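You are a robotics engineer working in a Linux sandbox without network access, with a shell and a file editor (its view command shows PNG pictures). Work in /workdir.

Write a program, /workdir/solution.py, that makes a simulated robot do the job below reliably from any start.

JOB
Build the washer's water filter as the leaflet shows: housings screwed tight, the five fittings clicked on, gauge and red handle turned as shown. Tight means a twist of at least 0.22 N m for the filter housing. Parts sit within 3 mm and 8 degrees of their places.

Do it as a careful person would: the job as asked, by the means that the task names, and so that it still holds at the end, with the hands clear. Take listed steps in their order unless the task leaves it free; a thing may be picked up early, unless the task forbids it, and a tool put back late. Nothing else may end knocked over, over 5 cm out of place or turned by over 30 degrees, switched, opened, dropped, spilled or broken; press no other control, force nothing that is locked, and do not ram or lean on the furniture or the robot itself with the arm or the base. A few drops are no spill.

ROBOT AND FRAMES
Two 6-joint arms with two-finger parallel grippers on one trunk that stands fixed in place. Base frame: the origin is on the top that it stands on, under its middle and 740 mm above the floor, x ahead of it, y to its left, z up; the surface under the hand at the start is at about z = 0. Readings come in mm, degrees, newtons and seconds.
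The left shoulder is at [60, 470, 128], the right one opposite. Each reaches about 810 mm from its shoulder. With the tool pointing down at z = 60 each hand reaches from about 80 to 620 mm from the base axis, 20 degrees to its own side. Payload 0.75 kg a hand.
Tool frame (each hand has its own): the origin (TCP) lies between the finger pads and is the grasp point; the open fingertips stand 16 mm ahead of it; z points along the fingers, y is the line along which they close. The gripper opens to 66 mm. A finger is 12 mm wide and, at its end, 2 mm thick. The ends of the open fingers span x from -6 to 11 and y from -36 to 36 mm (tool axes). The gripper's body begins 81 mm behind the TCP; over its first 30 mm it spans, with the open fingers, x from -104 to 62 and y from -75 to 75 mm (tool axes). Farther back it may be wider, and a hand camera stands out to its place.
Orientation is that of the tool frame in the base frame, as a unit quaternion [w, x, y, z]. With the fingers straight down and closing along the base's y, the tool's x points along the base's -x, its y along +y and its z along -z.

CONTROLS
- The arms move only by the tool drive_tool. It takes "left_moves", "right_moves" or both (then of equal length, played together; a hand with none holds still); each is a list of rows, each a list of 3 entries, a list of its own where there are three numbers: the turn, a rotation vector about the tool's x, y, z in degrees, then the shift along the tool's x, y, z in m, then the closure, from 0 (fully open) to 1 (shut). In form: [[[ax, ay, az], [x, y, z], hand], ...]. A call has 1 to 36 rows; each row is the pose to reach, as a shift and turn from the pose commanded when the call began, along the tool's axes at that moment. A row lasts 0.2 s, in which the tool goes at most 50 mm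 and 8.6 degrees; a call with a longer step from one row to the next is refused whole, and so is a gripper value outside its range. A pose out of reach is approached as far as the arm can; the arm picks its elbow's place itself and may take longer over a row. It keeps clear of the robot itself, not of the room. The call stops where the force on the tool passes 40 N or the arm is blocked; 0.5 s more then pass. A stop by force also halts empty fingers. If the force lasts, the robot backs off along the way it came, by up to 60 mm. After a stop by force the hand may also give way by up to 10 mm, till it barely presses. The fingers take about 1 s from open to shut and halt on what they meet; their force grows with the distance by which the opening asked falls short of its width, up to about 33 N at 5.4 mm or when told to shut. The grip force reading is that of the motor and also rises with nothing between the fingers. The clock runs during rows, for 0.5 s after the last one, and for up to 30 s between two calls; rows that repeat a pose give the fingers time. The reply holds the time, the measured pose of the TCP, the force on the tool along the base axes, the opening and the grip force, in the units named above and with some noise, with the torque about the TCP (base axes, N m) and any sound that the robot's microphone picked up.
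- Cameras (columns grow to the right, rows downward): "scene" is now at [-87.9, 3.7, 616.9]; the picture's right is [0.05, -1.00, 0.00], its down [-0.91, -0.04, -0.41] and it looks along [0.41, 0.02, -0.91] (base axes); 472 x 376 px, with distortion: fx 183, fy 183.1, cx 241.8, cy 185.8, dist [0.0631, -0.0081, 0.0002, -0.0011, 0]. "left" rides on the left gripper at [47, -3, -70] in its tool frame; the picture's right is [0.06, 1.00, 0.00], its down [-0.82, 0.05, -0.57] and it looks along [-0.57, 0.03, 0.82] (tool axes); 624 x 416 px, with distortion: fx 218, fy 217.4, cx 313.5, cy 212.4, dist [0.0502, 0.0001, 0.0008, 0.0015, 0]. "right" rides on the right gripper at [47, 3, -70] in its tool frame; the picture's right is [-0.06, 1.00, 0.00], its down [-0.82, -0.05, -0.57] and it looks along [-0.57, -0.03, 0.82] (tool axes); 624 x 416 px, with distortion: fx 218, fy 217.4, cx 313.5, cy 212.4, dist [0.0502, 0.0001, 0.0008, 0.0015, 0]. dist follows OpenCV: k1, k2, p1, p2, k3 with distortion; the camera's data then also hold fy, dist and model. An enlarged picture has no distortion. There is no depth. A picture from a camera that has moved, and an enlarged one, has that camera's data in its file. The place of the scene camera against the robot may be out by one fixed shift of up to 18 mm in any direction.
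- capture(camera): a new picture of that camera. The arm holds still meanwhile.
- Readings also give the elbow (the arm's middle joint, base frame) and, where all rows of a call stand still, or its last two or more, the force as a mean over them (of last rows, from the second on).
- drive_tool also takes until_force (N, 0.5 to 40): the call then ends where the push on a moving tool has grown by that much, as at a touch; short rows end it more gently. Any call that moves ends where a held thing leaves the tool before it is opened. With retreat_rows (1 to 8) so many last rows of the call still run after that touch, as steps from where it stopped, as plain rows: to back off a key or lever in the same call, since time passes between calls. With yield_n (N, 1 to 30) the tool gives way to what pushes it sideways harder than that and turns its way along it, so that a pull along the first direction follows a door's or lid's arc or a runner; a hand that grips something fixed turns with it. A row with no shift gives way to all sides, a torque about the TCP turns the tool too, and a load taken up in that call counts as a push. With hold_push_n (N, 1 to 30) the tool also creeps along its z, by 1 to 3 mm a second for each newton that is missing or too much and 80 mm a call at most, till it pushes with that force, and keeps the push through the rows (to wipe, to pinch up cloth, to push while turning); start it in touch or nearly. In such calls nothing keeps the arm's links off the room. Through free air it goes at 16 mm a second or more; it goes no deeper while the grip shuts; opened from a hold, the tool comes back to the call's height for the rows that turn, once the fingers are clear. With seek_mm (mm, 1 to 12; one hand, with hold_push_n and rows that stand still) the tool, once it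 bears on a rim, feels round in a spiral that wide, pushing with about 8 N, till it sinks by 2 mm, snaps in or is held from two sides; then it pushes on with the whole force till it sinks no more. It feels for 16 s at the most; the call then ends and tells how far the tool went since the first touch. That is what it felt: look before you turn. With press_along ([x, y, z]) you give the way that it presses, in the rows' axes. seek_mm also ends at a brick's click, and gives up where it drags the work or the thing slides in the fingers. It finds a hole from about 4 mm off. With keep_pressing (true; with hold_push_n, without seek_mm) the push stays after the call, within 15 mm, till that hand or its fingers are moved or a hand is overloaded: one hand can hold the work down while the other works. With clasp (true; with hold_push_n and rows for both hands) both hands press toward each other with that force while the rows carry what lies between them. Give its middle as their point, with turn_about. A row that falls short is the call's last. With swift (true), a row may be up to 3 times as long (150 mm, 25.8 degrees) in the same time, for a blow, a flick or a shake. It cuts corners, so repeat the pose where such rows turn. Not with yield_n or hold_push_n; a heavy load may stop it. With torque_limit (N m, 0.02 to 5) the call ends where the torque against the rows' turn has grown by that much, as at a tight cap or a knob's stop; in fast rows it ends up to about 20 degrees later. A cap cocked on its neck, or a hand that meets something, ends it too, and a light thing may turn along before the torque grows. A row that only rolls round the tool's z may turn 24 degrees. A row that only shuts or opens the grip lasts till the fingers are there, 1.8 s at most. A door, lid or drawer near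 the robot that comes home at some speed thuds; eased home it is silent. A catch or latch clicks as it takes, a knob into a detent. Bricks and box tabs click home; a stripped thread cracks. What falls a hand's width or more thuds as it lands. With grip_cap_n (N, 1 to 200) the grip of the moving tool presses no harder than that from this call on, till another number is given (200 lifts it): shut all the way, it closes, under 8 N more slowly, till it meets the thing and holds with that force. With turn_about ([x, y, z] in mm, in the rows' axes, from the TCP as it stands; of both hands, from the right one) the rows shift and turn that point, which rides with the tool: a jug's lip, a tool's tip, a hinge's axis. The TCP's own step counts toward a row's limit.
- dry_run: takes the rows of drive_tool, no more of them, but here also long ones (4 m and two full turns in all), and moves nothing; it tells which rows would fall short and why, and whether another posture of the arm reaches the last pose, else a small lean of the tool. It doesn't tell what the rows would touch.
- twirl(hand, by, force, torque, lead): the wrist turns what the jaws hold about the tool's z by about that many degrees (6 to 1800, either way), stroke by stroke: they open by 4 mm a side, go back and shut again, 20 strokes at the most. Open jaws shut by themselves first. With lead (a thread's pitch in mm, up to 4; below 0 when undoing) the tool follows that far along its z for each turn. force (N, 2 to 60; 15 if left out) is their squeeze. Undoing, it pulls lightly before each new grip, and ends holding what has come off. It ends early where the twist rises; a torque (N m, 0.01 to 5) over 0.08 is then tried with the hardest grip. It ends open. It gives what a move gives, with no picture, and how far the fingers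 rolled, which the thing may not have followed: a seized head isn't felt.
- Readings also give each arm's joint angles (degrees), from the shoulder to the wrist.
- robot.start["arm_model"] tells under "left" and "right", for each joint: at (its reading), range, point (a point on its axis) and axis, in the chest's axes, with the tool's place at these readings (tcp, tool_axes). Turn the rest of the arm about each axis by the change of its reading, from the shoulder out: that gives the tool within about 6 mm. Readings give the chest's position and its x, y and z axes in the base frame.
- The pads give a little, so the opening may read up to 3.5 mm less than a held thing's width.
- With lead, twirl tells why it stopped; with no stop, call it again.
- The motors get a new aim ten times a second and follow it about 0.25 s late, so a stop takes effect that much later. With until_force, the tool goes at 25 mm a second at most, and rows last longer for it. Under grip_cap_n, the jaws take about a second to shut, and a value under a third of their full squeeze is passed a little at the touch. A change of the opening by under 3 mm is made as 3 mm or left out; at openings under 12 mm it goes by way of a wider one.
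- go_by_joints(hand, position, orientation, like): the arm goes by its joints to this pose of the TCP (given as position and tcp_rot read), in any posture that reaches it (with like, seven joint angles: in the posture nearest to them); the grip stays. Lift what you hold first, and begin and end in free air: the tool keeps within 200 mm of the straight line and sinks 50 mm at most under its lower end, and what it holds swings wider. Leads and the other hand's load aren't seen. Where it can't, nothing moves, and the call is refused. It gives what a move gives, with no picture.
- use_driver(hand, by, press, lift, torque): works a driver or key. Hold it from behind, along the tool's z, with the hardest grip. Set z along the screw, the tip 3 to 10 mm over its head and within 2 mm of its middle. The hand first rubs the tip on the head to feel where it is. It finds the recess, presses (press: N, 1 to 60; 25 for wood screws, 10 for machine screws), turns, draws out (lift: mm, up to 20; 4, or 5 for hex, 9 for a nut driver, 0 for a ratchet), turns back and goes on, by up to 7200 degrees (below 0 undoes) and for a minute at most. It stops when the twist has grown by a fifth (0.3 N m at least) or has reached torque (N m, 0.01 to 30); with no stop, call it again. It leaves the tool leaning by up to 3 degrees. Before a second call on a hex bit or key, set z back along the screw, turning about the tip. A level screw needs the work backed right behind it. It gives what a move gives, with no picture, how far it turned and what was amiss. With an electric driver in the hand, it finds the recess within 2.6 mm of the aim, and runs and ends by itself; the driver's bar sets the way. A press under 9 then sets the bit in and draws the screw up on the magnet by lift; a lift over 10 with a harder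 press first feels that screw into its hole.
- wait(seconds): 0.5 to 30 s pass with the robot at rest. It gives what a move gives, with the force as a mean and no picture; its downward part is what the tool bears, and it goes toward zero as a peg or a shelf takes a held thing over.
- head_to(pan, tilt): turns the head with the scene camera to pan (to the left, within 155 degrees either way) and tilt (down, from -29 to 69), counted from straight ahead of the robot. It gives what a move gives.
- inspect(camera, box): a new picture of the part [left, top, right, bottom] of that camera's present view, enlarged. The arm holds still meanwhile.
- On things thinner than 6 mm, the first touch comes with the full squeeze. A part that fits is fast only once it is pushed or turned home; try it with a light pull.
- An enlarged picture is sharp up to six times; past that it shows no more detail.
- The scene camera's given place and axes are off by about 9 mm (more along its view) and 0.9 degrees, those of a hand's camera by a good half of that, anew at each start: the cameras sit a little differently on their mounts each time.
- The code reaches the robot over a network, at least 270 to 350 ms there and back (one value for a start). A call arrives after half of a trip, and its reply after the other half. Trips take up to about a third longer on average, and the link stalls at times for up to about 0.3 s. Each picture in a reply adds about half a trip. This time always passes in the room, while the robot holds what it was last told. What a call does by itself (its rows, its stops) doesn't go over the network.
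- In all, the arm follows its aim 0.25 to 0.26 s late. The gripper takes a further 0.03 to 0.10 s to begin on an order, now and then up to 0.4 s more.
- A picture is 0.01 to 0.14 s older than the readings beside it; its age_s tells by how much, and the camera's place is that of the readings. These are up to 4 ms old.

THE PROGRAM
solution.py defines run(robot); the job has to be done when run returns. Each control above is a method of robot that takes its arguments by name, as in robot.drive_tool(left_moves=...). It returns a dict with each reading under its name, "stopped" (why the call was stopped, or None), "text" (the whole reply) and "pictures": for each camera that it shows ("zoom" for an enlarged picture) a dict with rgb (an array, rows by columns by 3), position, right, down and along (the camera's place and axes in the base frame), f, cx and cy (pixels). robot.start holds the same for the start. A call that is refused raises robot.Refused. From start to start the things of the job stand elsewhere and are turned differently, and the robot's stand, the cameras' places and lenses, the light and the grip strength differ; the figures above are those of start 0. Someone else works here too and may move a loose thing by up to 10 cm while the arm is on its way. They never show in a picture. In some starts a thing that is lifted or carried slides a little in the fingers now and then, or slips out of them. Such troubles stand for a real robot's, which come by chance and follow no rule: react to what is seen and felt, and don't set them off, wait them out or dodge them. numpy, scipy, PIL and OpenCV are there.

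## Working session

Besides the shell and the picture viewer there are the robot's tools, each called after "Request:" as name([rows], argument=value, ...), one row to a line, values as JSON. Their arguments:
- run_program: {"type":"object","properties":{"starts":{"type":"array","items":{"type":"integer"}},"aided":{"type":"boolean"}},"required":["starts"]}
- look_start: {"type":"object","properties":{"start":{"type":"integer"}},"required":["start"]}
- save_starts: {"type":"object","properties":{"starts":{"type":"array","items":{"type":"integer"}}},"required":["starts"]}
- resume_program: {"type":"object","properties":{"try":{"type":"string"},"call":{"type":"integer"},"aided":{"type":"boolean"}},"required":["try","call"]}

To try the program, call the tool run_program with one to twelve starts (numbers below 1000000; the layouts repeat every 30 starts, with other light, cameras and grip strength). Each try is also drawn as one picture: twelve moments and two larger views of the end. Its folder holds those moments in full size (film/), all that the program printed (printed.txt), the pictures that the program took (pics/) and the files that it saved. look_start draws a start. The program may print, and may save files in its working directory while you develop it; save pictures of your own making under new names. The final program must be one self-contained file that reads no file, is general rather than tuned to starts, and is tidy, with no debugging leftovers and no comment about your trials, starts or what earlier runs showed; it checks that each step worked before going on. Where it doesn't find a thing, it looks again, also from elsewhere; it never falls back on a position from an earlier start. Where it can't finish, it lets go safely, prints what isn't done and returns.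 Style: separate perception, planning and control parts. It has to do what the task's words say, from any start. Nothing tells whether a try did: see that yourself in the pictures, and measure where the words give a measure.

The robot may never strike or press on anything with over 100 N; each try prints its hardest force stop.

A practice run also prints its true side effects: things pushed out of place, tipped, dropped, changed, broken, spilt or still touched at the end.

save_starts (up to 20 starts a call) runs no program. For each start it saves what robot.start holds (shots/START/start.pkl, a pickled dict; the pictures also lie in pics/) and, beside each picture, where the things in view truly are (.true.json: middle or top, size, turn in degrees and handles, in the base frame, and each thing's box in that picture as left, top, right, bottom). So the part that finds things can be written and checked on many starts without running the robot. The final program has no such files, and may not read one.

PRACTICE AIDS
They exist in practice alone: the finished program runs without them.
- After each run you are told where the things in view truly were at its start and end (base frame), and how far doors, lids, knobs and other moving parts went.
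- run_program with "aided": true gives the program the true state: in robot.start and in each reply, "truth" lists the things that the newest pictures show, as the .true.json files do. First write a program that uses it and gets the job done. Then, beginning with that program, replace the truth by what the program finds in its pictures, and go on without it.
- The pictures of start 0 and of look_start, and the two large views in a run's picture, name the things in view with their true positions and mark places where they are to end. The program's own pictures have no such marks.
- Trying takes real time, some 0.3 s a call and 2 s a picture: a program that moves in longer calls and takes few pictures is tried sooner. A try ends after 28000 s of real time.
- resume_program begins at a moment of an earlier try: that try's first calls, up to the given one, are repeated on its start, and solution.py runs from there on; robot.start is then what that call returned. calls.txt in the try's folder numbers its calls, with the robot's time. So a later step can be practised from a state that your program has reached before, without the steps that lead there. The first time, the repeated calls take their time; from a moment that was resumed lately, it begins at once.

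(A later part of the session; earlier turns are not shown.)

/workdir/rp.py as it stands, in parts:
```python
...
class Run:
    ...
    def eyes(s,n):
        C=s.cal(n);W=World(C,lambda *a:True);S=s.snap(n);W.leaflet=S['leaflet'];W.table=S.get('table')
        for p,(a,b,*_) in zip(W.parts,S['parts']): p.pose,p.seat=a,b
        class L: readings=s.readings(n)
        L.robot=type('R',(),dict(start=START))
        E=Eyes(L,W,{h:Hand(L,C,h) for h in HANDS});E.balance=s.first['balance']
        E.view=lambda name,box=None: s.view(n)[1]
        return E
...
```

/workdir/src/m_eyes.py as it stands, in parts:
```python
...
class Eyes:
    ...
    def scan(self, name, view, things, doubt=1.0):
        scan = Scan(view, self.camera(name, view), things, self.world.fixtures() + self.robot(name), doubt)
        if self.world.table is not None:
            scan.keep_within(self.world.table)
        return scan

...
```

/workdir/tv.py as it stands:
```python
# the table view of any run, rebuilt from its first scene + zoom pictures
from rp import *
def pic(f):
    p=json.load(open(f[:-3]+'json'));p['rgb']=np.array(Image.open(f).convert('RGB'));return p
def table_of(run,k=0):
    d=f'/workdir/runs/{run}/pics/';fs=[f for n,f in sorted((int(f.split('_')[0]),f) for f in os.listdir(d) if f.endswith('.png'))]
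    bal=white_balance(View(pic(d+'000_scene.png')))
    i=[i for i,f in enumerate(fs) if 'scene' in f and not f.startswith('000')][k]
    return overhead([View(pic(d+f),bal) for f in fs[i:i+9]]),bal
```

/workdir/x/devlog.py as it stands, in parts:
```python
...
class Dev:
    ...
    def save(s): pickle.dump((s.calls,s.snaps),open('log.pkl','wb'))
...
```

View /workdir/v/a.png

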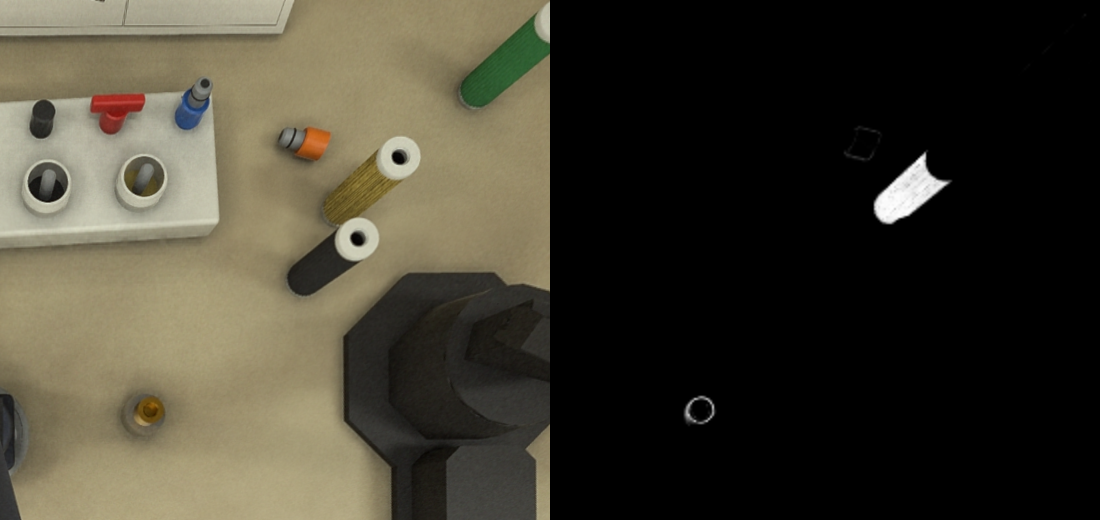

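```bash
cd /workdir && W=135 ./lg 027_start59 2170 2237 "manifold|held|miss"; W=150 ./lg 027_start59 3362 3376; grep -B9 "stopped in row 1" runs/027_start64/log.txt | grep -v settle | cut -c1-150 | head -12
```

```text
2176     push 0.0 height 67.8 off [0.35 0.04] F [7.1, 19.6, 2.6] Tz 0.01 w 34.1 32.5
2177     push 0.0 height 66.1 off [0.36 0.05] F [6.5, 17.9, 2.6] Tz 0.03 w 34.1 32.9
2178     push 0.0 height 64.5 off [0.07 0.07] F [7.2, 19.4, 3.5] Tz 0.02 w 34.1 33.0
2179     push 0.0 height 64.2 off [-0.03  0.07] F [5.3, 14.2, 2.3] Tz 0.05 w 34.1 33.0
2180     push 4.0 height 59.0 off [-0.31 -0.58] F [6.3, 17.8, 2.3] Tz 0.03 w 34.1 32.8
2181     push 4.0 height 56.9 off [-0.4  -0.96] F [5.2, 13.6, 2.5] Tz 0.0 w 34.1 32.8
2182     push 4.0 height 52.8 off [-0.99 -1.03] F [6.0, 16.1, 2.8] Tz 0.05 w 34.1 32.9
2183     push 4.0 height 51.5 off [-0.79 -0.81] F [5.1, 12.2, 2.3] Tz 0.0 w 34.1 32.9
2184     push 4.0 height 50.8 off [-0.69 -0.81] F [4.7, 12.9, 4.1] Tz 0.03 w 34.1 32.7
2185     push 8.0 height 50.8 off [-0.68 -0.91] F [0.3, 2.1, 1.7] Tz -0.04 w 34.1 32.7
2186     push 12.0 height 50.7 off [-0.78 -1.  ] F [4.9, 14.4, 12.4] Tz 0.02 w 34.1 33.9
2187     push 16.0 height 50.6 off [-1.08 -1.08] F [2.4, 10.7, 11.9] Tz -0.03 w 34.1 33.2
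2188     push 20.0 height 48.7 off [-1.27 -1.67] F [2.6, 11.9, 15.6] Tz -0.03 w 34.1 33.3
2189     push 20.0 height 48.3 off [-1.27 -1.65] F [-2.7, -5.0, 9.5] Tz 0.0 w 34.1 32.8
2190     push 24.0 height 45.3 off [-0.76 -2.14] F [-5.8, -9.4, 9.1] Tz -0.03 w 34.1 33.2
2191     push 24.0 height 43.4 off [-0.75 -2.13] F [-3.3, -3.0, 14.3] Tz -0.03 w 34.1 32.7
2192     push 24.0 height 43.3 off [-0.75 -2.03] F [-1.2, 1.5, 16.6] Tz 0.01 w 34.1 32.8
2196     seated 0.76 82 [-1.09  0.05  8.24 -0.1  -2.03 -0.  ] -0.07 TRUE xy [-1.4  0.5] z [42.0, 136.0] yaw -105 tilt 3 mani [256.0, -6
2202     push 0.0 height 46.0 off [ 0.   -0.27] F [7.4, 20.3, 4.2] Tz 0.01 w 22.3 0.1
2203     push 0.0 height 44.8 off [0.2  0.34] F [7.7, 17.9, 4.8] Tz 0.01 w 22.3 0.3
2204     push 0.0 height 44.8 off [0.1  0.44] F [8.3, 15.5, 6.6] Tz 0.04 w 22.3 0.7
2205     push 4.0 height 44.7 off [0.   0.35] F [7.5, 18.7, 7.9] Tz 0.07 w 22.3 0.6
2206     push 8.0 height 44.6 off [0.01 0.16] F [6.3, 17.1, 10.1] Tz 0.06 w 22.3 0.0
2207     push 12.0 height 44.6 off [-0.09 -0.14] F [4.4, 10.9, 9.7] Tz 0.04 w 22.3 0.1
2208     push 16.0 height 44.4 off [-0.08 -0.83] F [3.7, 10.9, 13.5] Tz -0.04 w 22.3 0.1
2209     push 20.0 height 44.3 off [-0.37 -1.02] F [5.0, 15.4, 20.3] Tz -0.04 w 22.3 0.2
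2210     push 24.0 height 43.9 off [-0.76 -1.31] F [-0.9, 0.0, 12.7] Tz -0.04 w 22.3 0.1
2211     push 28.0 height 43.9 off [-0.96 -1.41] F [0.4, 7.0, 21.3] Tz -0.01 w 22.3 0.1
2212     push 32.0 height 43.7 off [-1.16 -1.5 ] F [0.1, 4.7, 24.7] Tz -0.03 w 22.3 0.1
2213     push 36.0 height 43.6 off [-1.17 -1.48] F [-4.4, -8.5, 19.2] Tz -0.03 w 22.3 0.2
2217     seated 0.68 53 [-1.18 -0.3   3.8  -0.98 -2.33 -0.01] -0.06 TRUE xy [-2.3  1.6] z [41.0, 135.0] yaw -105 tilt 4 mani [256.0, -6
2224     push 0.0 height 43.9 off [0.03 0.93] F [6.5, 16.6, 6.3] Tz 0.02 w 22.0 0.3
2225     push 4.0 height 43.9 off [-0.06  0.94] F [3.8, 10.2, 4.2] Tz 0.0 w 22.0 0.0
2226     push 8.0 height 43.7 off [-0.25  0.06] F [1.7, 5.4, 3.7] Tz 0.04 w 22.0 0.4
2227     push 12.0 height 43.7 off [-0.34 -0.43] F [4.7, 13.2, 9.6] Tz -0.01 w 22.0 0.7
2228     push 16.0 height 43.6 off [-0.63 -0.93] F [4.4, 10.7, 11.9] Tz 0.08 w 22.0 0.1
2229     push 20.0 height 43.6 off [-0.62 -1.41] F [-3.0, -4.8, 6.0] Tz -0.02 w 22.0 0.2
2230     push 24.0 height 43.4 off [-0.61 -1.91] F [-0.6, 2.0, 13.8] Tz -0.04 w 22.0 0.5
2231     push 28.0 height 43.3 off [-0.61 -1.91] F [1.0, 7.0, 20.7] Tz 0.03 w 22.0 0.1
2232     push 32.0 height 43.2 off [-0.72 -1.8 ] F [-3.7, -10.8, 16.1] Tz -0.04 w 22.0 0.3
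2233     push 36.0 height 42.3 off [-0.53 -1.4 ] F [-4.3, -11.6, 18.2] Tz -0.07 w 22.0 0.4
2237     seated 0.69 55 [-1.23 -0.3   3.39 -0.96 -2.15 -0.01] -0.06 TRUE xy [-1.3  1.5] z [40.0, 134.0] yaw -105 tilt 4 mani [256.0, -6
3362     turned 1072.0 lag 0.2 off [ 0.17  0.3  -1.18] F [3.8, -6.7, 19.3] Tz 0.16 w 52.7 32.7
3363     turned 1074.0 lag 0.3 off [ 0.27  0.3  -1.16] F [0.6, 5.1, 12.2] Tz 0.13 w 52.7 33.0
3364     turned 1076.0 lag 0.4 off [ 0.27  0.3  -1.15] F [1.0, 4.3, 12.4] Tz 0.12 w 52.7 33.4
3365     turned 1078.0 lag 0.1 off [ 0.27  0.3  -1.13] F [4.2, -7.0, 21.3] Tz 0.12 w 52.7 33.4
3366     turned 1080.0 lag 0.4 off [ 0.27  0.31 -1.14] F [1.0, 3.9, 11.7] Tz 0.12 w 52.7 33.5
3367     turned 1082.0 lag 0.4 off [ 0.27  0.31 -1.23] F [1.6, 2.8, 13.5] Tz 0.1 w 52.7 33.2
3368     turned 1084.0 lag 0.6 off [ 0.27  0.31 -1.24] F [3.3, -4.0, 14.4] Tz 0.1 w 52.7 33.0
3369     turned 1086.0 lag 0.4 off [ 0.37  0.31 -1.24] F [4.6, -3.3, 14.0] Tz 0.17 w 52.7 33.2
3370     turned 1088.0 lag 0.7 off [ 0.37  0.31 -1.24] F [4.0, -3.4, 14.1] Tz 0.18 w 52.7 33.3
3371     turned 1090.0 lag 0.1 off [ 0.37  0.31 -1.24] F [1.6, 0.4, 12.1] Tz 0.07 w 52.7 33.2
3372     turned 1092.0 lag 0.4 off [ 0.37  0.31 -1.24] F [2.9, -1.1, 13.4] Tz 0.12 w 52.7 32.9
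3373     turned 1094.0 lag 0.8 off [ 0.37  0.4  -1.33] F [3.1, -1.8, 15.6] Tz 0.13 w 52.7 32.0
3374    !! drive_tool stopped in row 1 (left hand): the force on the tool passed its limit at 65 N (the readings are from after the stop); the command
3374 TROUBLE stopped in row 1 (left hand): the force on the tool passed its limit at 65 N (the readings are from after the stop); the commanded pose i
1949     turned 1072.0 lag 0.2 off [ 2.44 -1.66 -1.8 ] F [3.1, -9.1, 9.2] Tz 0.08 w 52.3 32.8
1950     turned 1074.0 lag 0.0 off [ 2.44 -1.66 -1.79] F [1.3, -5.1, 5.0] Tz 0.05 w 52.3 32.3
1951     turned 1076.0 lag 0.4 off [ 2.34 -1.66 -1.78] F [2.3, -7.0, 6.3] Tz 0.09 w 52.3 32.4
1952     turned 1078.0 lag 0.3 off [ 2.33 -1.66 -1.86] F [4.5, -10.2, 9.0] Tz 0.09 w 52.3 33.1
1953     turned 1080.0 lag 0.3 off [ 2.24 -1.76 -1.85] F [4.1, -13.1, 12.8] Tz 0.1 w 52.3 32.7
1954     turned 1082.0 lag 0.4 off [ 2.13 -1.67 -1.94] F [4.6, -14.4, 16.6] Tz 0.09 w 52.3 33.0
1955     turned 1084.0 lag 0.5 off [ 2.04 -1.68 -1.93] F [1.7, -7.6, 9.5] Tz 0.09 w 52.3 32.7
1956     turned 1086.0 lag 0.7 off [ 1.64 -1.77 -1.94] F [3.1, -11.1, 15.2] Tz 0.23 w 52.3 32.6
1957     turned 1087.0 lag 1.2 off [ 1.64 -1.77 -1.95] F [0.4, -3.8, 6.6] Tz 0.31 w 52.3 32.3
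1958    !! drive_tool stopped in row 1 (left hand): the force on the tool passed its limit at 40 N (the readings are from after the stop); the command
1958 TROUBLE stopped in row 1 (left hand): the force on the tool passed its limit at 40 N (the readings are from after the stop); the commanded pose i
```

```bash
cd /workdir
ls x; python3 - <<'E'
from tv import *
for run,ns in (('027_start59',(3372,3373,3374,3375)),('027_start64',(1956,1957,1958,1959))):
    R=Run(run)
    for n in ns:
        r=R.calls[n-1][2];print(n,r['left_position'],r['left_wrist_force'],r['left_wrist_torque'],r['left_joint angles'],r['left_width'],r.get('heard'))
ims=[]
for run in ('027_start59','027_start57','027_start64'):
    R=Run(run);v,_=table_of(run);n=min(R.snaps);E_=R.eyes(n+0 if R.calls[n-1][3] is not None else max(k for k in R.files if k<=n))
    sc=E_.scan('scene',v,[]);a=cv2.resize(u8(v.rgb),(670,450));a[~sc.open]//=3;ims.append(a)
Image.fromarray(np.hstack(ims)).save('v/a.png')
E
grep -A12 "stopped in row 1" runs/027_start64/log.txt | tail -1 >/dev/null; awk '$1>=1958' runs/027_start64/log.txt | grep -E "turned|seated" | cut -c1-130 | head -8; awk '$1>=3374' runs/027_start59/log.txt | grep -E "turned|seated" | cut -c1-130 | head
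```

```text
base.py
common.py
devlog.py
devrun.py
e1.py
e10.py
e11.py
e12.py
e2.py
e3.py
e4.py
e5.py
e6.py
e7.py
e8.py
e9.py
head.py
leaf.py
reachtest.py
rig.py
top.py
3372 [223.9, 19.2, 117.4] [2.9, -1.1, 13.4] [0.04, 0.26, 0.12] [70.8, 26.1, 0.0, 74.4, -1.9, 79.8, -4.8] 52.7 None
3373 [223.9, 19.3, 117.3] [3.1, -1.8, 15.6] [-0.34, 0.17, 0.13] [70.8, 26.1, 0.0, 74.4, -1.9, 79.8, -6.4] 52.7 None
3374 [224.4, 21.4, 116.8] [-2.6, 10.3, -3.8] [-0.23, -0.01, -0.08] [70.7, 26.1, 0.0, 74.5, -2.0, 80.2, -8.4] 51.8 None
3375 [224.4, 21.2, 117.0] [-2.9, 9.8, -2.2] [-0.07, -0.02, -0.03] [70.7, 26.1, 0.0, 74.4, -2.0, 80.2, -8.0] 66.0 None
1956 [178.6, 77.7, 120.1] [3.1, -11.1, 15.2] [0.16, 0.58, 0.23] [71.9, 12.2, 0.0, 95.1, 2.6, 72.3, 4.0] 52.3 None
1957 [178.6, 77.7, 120.1] [0.4, -3.8, 6.6] [-0.61, 0.45, 0.31] [72.0, 12.2, 0.0, 95.1, 2.6, 72.3, 3.5] 52.3 None
1958 [178.6, 78.2, 120.0] [-0.3, 3.5, 0.6] [-0.25, 0.26, -0.16] [72.0, 12.2, 0.0, 95.1, 2.5, 72.4, 2.6] 52.3 None
1959 [178.9, 78.4, 120.1] [-1.0, 2.3, -1.0] [-0.11, 0.06, 0.02] [72.0, 12.2, 0.0, 95.1, 2.4, 72.5, 3.0] 66.0 None
1975     seated 0.74 123 [-0.76 -0.17 -0.15 -0.02  0.61 -0.  ] 0.74 TRUE xy [0.8 1. ] z [43.0, 136.0] yaw 101 tilt 0 mani [145.0, 
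1983     turned 1090.0 lag 0.5 off [ 0.75  0.26 -0.77] F [3.0, -2.0, 13.9] Tz 0.1 w 52.8 32.8
1984     turned 1092.0 lag 0.4 off [ 0.84  0.25 -0.86] F [4.2, -9.9, 18.1] Tz 0.11 w 52.8 32.6
1985     turned 1094.0 lag 0.9 off [ 0.84  0.26 -0.88] F [1.0, -3.7, 13.6] Tz 0.24 w 52.8 32.7
1986     turned 1095.0 lag 1.3 off [ 0.84  0.26 -0.88] F [0.8, -5.6, 16.7] Tz 0.29 w 52.8 32.8
1987     turned 1096.0 lag 1.4 off [ 0.84  0.25 -0.86] F [1.0, -2.9, 13.0] Tz 0.42 w 52.8 32.8
1988     turned 1097.0 lag 1.8 off [ 0.84  0.25 -0.86] F [0.7, -4.4, 12.9] Tz 0.53 w 52.8 32.3
1992     seated 0.67 128 [ 0.81 -0.06  0.79 -0.19 -0.34 -0.  ] 0.72 TRUE xy [-0.2  0.9] z [43.0, 135.0] yaw 99 tilt 0 mani [145.0,
3391     seated 0.64 113 [-0.38 -0.11 -0.3  -0.37  0.05  0.  ] 0.64 TRUE xy [ 0.6 -0.6] z [43.0, 136.0] yaw -79 tilt 0 mani [255.0
3403     turned 1098.0 lag 0.2 off [0.28 0.46 0.57] F [1.2, 8.7, 15.7] Tz 0.07 w 52.1 32.9
3404     turned 1100.0 lag 0.3 off [0.38 0.46 0.45] F [-0.4, 2.8, 15.3] Tz 0.05 w 52.1 32.9
3405     turned 1102.0 lag 0.0 off [0.38 0.46 0.45] F [-0.7, 2.5, 14.9] Tz 0.04 w 52.1 32.9
3406     turned 1104.0 lag 0.4 off [0.38 0.47 0.47] F [2.5, 10.8, 19.4] Tz 0.06 w 52.1 32.4
3407     turned 1106.0 lag 0.4 off [0.48 0.47 0.27] F [2.0, 9.6, 18.3] Tz 0.06 w 52.4 32.4
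3408     turned 1108.0 lag 0.6 off [0.38 0.46 0.26] F [2.4, 10.1, 17.6] Tz 0.18 w 52.1 32.7
3409     turned 1110.0 lag 1.4 off [0.38 0.46 0.26] F [1.9, 8.8, 17.1] Tz 0.36 w 52.1 32.8
3410     turned 1111.0 lag 1.4 off [0.38 0.37 0.28] F [-0.3, -1.0, 12.0] Tz 0.42 w 52.1 32.9
3411     turned 1112.0 lag 1.7 off [0.38 0.38 0.2 ] F [2.2, 4.0, 16.5] Tz 0.53 w 52.1 32.2
```

```bash
cd /workdir; ls; wc -l src/*
```

```text
__pycache__
armdata.pkl
armdata.py
armlook.py
ba.py
build.sh
caltest.py
cartcheck.py
cz.py
dev.py
e1.py
ed.py
endcheck.py
expo.py
finalcheck.py
fitfinger.py
fitmani.py
fitmani2.py
fitmani3.py
fitparts.py
lg
lint.py
mem.py
mem2.py
mk.sh
mont.py
pics
rp.py
runs
seated.pkl
sheet.py
shots
solution.py
src
src_b020
src_b021
src_b025
src_old
st.py
start0
stiff.py
strip.py
t1.py
t10.py
t2.py
t3.py
t4.py
t5.py
t6.py
t7.py
t8.py
t9.py
tight.py
tv.py
v
x
    82 src/a_geometry.py
   116 src/b_solids.py
   147 src/c_models.py
   195 src/d_edges.py
    75 src/e_kinematics.py
    96 src/e_sightings.py
   212 src/f_finder.py
   164 src/g_world.py
   261 src/h_planner.py
   201 src/k_drive.py
   206 src/m_eyes.py
   514 src/p_job.py
  2269 total
```

```bash
cd /workdir; cat src/f_finder.py
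```

```text
# ======================================================================================
# Perception: finding things by the colours that nothing known explains
# ======================================================================================

UPRIGHT, LYING, INVERTED = 0, 90, 180       # a posture is the angle between a part's axis and the vertical
NEEDLE = 225.0


def posture_of(T):
    return UPRIGHT if T[2, 2] > 0.7 else INVERTED if T[2, 2] < -0.7 else LYING


def askew(T):
    return abs(angle_between(T[:3, 2], UP) - posture_of(T)) > 4


def resting(kind, tilt, spot, yaw, spin=0.0):
    """The pose of a thing that rests so tilted with its middle over the spot."""
    R = rot_z(yaw) @ rotation([tilt, 0, 0]) @ rot_z(spin)
    T = pose(spot - R[:, 2] * kind.height / 2, R)
    return shifted(T, UP * (spot[2] - kind.lowest(T)))


def stances(kind, leaning=False):
    """The tilts, headings and spins in which a thing rests on a level top, or else leans on something."""
    if kind is MANIFOLD:
        return [(UPRIGHT, yaw, 0) for yaw in range(0, 360, 6)]
    if kind is LEAFLET:
        return [(UPRIGHT, yaw, 0) for yaw in range(-120, -59, 3)]
    reversible = kind is COLLAR or kind in CARTRIDGES
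    if leaning:
        spins = range(0, 180, 45) if kind is HANDLE else [0]
        return list(itertools.product(range(18, 90 if reversible else 180, 18), range(0, 360, 30), spins))
    ends = [UPRIGHT] if reversible else [UPRIGHT, INVERTED]
    sides = [LYING] + {GAUGE: [67], HANDLE: [127]}.get(kind, [])
    return ([(end, yaw, 0) for end in ends for yaw in (range(0, 180, 20) if kind is HANDLE else [0])]
            + [(side, yaw, 0) for side in sides for yaw in range(0, 180 * len(ends), 15)])


def perches(kind):
    """Poses against its seat in which a part may have stopped on its way down: a handle turned, a collar askew."""
    rises = np.arange(0, min(kind.entry - kind.home, 24) + 1, 4)
    poses = [pose(UP * rise, rot_z(yaw)) for rise in rises for yaw in (range(-80, 81, 20) if kind is HANDLE else [0])]
    for place, tilt in (((0, 0, 10.5), 11), ((1.5, 0, 13.5), 22)) if kind is COLLAR else ():
        poses += [pose(rot_z(yaw) @ place, rot_z(yaw) @ rot_y(tilt) @ rot_z(-yaw)) for yaw in range(0, 360, 45)]
    return poses


def tint(rgb):
    v = np.log(np.asarray(rgb, np.float32) + 10)
    return np.stack([v[..., 0] - v[..., 1], v[..., 2] - v[..., 1], v.mean(-1)], -1)


def resemblance(a, b, hue=0.2, light=0.5):
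    return np.exp(-0.5 * np.sum(((a - b) / np.float32([hue, hue, light])) ** 2, -1))


@dataclass
class Find:
    """A thing's pose in the base frame, the area and share of it that show its colours, and the share of edges."""
    pose: np.ndarray
    area: float
    share: float
    score: float = 0.0

    def merit(self):
        return self.area * (self.score + 0.2)


class Scan:
    """A view at half size, with a map of how strange each pixel is, given the table and the known bodies."""

    def __init__(self, view, camera, bodies, shunned, doubt=1.0):
        self.view, self.camera, self.eye, self.doubt = view, camera, camera[:3, 3], doubt
        self.tints = tint(cv2.resize(view.rgb, (view.width // 2, view.height // 2), interpolation=cv2.INTER_AREA))
        self.shape = self.tints.shape[:2]
        grid = np.stack(np.meshgrid(np.arange(self.shape[1]), np.arange(self.shape[0])), -1)
        self.rays = (view.rays(2 * grid + 0.5) @ camera[:3, :3].T).reshape(*self.shape, 3)
        self.even_out(grid / self.shape[::-1] - 0.5)
        self.strange = 1 - resemblance(self.tints, tint(TABLE), 0.05, 0.45)
        self.depth, self.bodies, self.gains = np.full(self.shape, np.inf), [], {}
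        self.explain(shunned)
        self.open = cv2.dilate(np.isfinite(self.depth).astype(np.uint8), np.ones((9, 9))) == 0
        self.explain(bodies)

    def table_edges(self):
        """Lines on the table's plane that enclose the largest bare area."""
        bare = cv2.erode(((self.strange < 0.3) & np.isinf(self.depth)).astype(np.uint8), np.ones((7, 7)))
        outline = max(cv2.findContours(bare, cv2.RETR_EXTERNAL, cv2.CHAIN_APPROX_SIMPLE)[0], key=cv2.contourArea)
        corners = cv2.approxPolyDP(cv2.convexHull(outline), 2, True)[:, 0]
        return ConvexHull([self.ground(corner, 0.0)[:2] for corner in corners]).equations

    def keep_within(self, edges):
        spots = self.eye[:2] + self.rays[..., :2] * (20 - self.eye[2]) / np.minimum(self.rays[..., 2:], -0.05)
        self.open &= (spots @ edges[:, :2].T + edges[:, 2]).max(-1) < 0

    def even_out(self, places):
        """Take the light's slow changes, as the bare table shows them, out of the tints."""
        x, y = places[..., 0], places[..., 1]
        terms, off = np.stack([1 + 0 * x, x, y, x * x, x * y, y * y], -1), self.tints - tint(TABLE)
        bare = resemblance(off, 0, 0.04, 0.6) > 0.5
        factors = np.linalg.solve(terms[bare].T @ terms[bare] + 20 * np.eye(6), terms[bare].T @ off[bare])
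        self.tints = self.tints - (terms @ factors).astype(np.float32)

    def explain(self, bodies):
        depth, colour = cast(bodies, self.eye, self.rays.reshape(-1, 3))
        depth, tints = depth.reshape(self.shape), tint(colour).reshape(self.tints.shape)
        rows, columns = np.nonzero(depth < self.depth)
        for down, right in itertools.product((-2, 0, 2), repeat=2):
            at = np.clip(rows + down, 0, self.shape[0] - 1), np.clip(columns + right, 0, self.shape[1] - 1)
            alike = resemblance(self.tints[at], tints[rows, columns], 0.25, 0.6)
            self.strange[at] = np.minimum(self.strange[at], 1 - alike)
        self.depth, self.gains = np.minimum(self.depth, depth), {}
        self.bodies += [(solids, inverse(self.camera) @ T) for solids, T in bodies]

    def gain(self, colour):
        """For each pixel, how much it speaks for a surface of this colour."""
        colour = tuple(colour)
        if colour not in self.gains:
            alike, against = resemblance(self.tints, tint(colour)), np.where(np.isfinite(self.depth), 0.2, 0.6)
            self.gains[colour] = self.strange * (1.1 * alike - 0.1) - against * (1 - self.strange)
        return self.gains[colour]

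    def pixel(self, points):
        return (self.view.project(apply(inverse(self.camera), points)) - 0.5) / 2

    def ground(self, pixel, height):
        """The point at this height that shows at the pixel."""
        ray = self.camera[:3, :3] @ self.view.rays(2 * np.asarray(pixel) + 0.5)[0]
        return self.eye + ray * (height - self.eye[2]) / min(ray[2], -0.05)

    def match(self, kind, T, reach=0.0):
        """Slide a thing over its support by up to reach, to where it explains the most."""
        middle = kind.middle(T)
        scale = self.view.f[0] / 2 / max((middle - self.eye) @ self.camera[:3, 2], 20)
        corners = self.pixel(apply(T, np.concatenate([solid.corners for solid in kind.solids])))
        low = np.maximum(corners.min(0), 0).astype(int)
        high = np.minimum(corners.max(0) + 2, self.shape[::-1]).astype(int)
        stride = max(1, int(math.sqrt(np.prod(np.maximum(high - low, 0)) / 900)))
        rows, columns = np.mgrid[low[1]:max(high[1], low[1]):stride, low[0]:max(high[0], low[0]):stride].reshape(2, -1)
        depth, colour = cast([(kind.solids, T)], self.eye, self.rays[rows, columns])
        step = max(1, round(reach * scale / 10))
        line = np.arange(-int(reach * scale / step), int(reach * scale / step) + 1) * step
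        shifts = np.stack(np.meshgrid(line, line), -1).reshape(-1, 2)
        total, shown = np.zeros(len(shifts)), np.zeros(len(shifts))
        for c in np.unique(colour[np.isfinite(depth)], axis=0):
            own = np.isfinite(depth) & np.all(colour == c, 1)
            r, k = rows[own, None] + shifts[:, 1], columns[own, None] + shifts[:, 0]
            at = np.clip(r, 0, self.shape[0] - 1), np.clip(k, 0, self.shape[1] - 1)
            seen = (r == at[0]) & (k == at[1]) & (self.depth[at] > depth[own, None])
            total, shown = total + np.sum(self.gain(c)[at] * seen, 0), shown + seen.sum(0)
        best = total.argmax()
        moved = self.ground(self.pixel(middle) + shifts[best], middle[2]) - middle if reach else 0.0
        return Find(shifted(T, moved), total[best] * (stride / scale) ** 2, total[best] / max(shown[best], 1))

    def seeds(self, kind, count):
        """The middles of the largest patches that have one of the kind's key colours."""
        mask = (np.max([self.gain(colour) for colour in kind.keys], 0) > 0.45) & self.open
        patches = cv2.morphologyEx(mask.astype(np.uint8), cv2.MORPH_OPEN, np.ones((2, 2)))
        _, _, stats, middles = cv2.connectedComponentsWithStats(patches)
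        order = 1 + np.argsort(-stats[1:, cv2.CC_STAT_AREA])
        return [middles[i] for i in order[:count] if stats[i, cv2.CC_STAT_AREA] >= 8]

    def refine(self, kind, T, shift=5.0, turn=8.0):
        """Fit a resting thing's edges, beginning at this pose."""
        middle = kind.middle(T)
        pixels = shift * self.view.f[0] / np.linalg.norm(middle - self.eye)
        rise, tilt = (5.0, 6.0) if askew(T) else (2.0 * self.doubt, 0.5 * self.doubt)
        prior = carried(spread((shift, shift, rise), (tilt, tilt, turn)), inverse(pose(middle)) @ T)
        if kind is HANDLE and posture_of(T) == LYING:
            prior[5, 5] += 8.0 ** 2
        fit = fit_body(self.view, kind.solids, inverse(self.camera) @ T, prior, self.bodies, max(4.0, 1.3 * pixels))
        find = self.match(kind, self.camera @ fit.pose)
        find.score = fit.score if fit.edges >= 8 else 0.0
        return find

    def search(self, kind, floor, count=3, leaning=False):
        """Likely poses of things of this kind, the best first; floor gives the support's height at a spot."""
        finds, reach = [], 0.5 * max(kind.height, kind.radius) + 4
        for seed in self.seeds(kind, count):
            rough = []
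            for tilt, yaw, spin in stances(kind, leaning):
                first = resting(kind, tilt, np.zeros(3), yaw, spin)
                lift = kind.middle(first)[2]
                level = floor(self.ground(seed, PLATE_TOP + lift))
                first = shifted(first, self.ground(seed, level + lift) - UP * lift)
                find = self.match(kind, first, reach)
                far = np.abs(find.pose - first).max() > 0.7 * reach
                rough.append(self.match(kind, find.pose, reach) if far else find)
            rough.sort(key=lambda find: -find.area)
            tried = []
            for find in rough:
                if find.share > 0.2 and find.area > 0.7 * rough[0].area and len(tried) < 3 + reach / 15 and all(
                        np.linalg.norm(difference(find.pose, T)[3:]) > min(40, 350 / reach + 1) for T in tried):
                    tried.append(find.pose)
                    finds.append(self.refine(kind, self.match(kind, find.pose, 0.2 * reach + 2).pose, 4 + reach / 10))
        return sorted(finds, key=lambda find: -find.merit())


def dial_yaw(view, T):
    """By how much the gauge at T, in the camera's frame, is turned about its axis; None if its needle is unclear."""
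    angles = np.radians(np.arange(360))
    spokes = np.linspace(4, 11.5, 12)[:, None, None] * np.stack([np.cos(angles), np.sin(angles), 0 * angles], 1)
    pixels = view.project(apply(T, spokes + UP * GAUGE.height))
    light = view.sample(pixels)[..., 0]
    dark = np.percentile(1 - light / np.median(light), 25, axis=0)
    best = int(dark.argmax())
    near = best + np.arange(-10, 11)
    weights = np.maximum(dark[near % 360] - dark[best] / 2, 0)
    if not view.inside(pixels).all() or dark[best] < 0.12 or np.roll(dark, -best)[20:-20].max() > 0.6 * dark[best]:
        return None
    return wrap(weights @ near / weights.sum() - NEEDLE)
```

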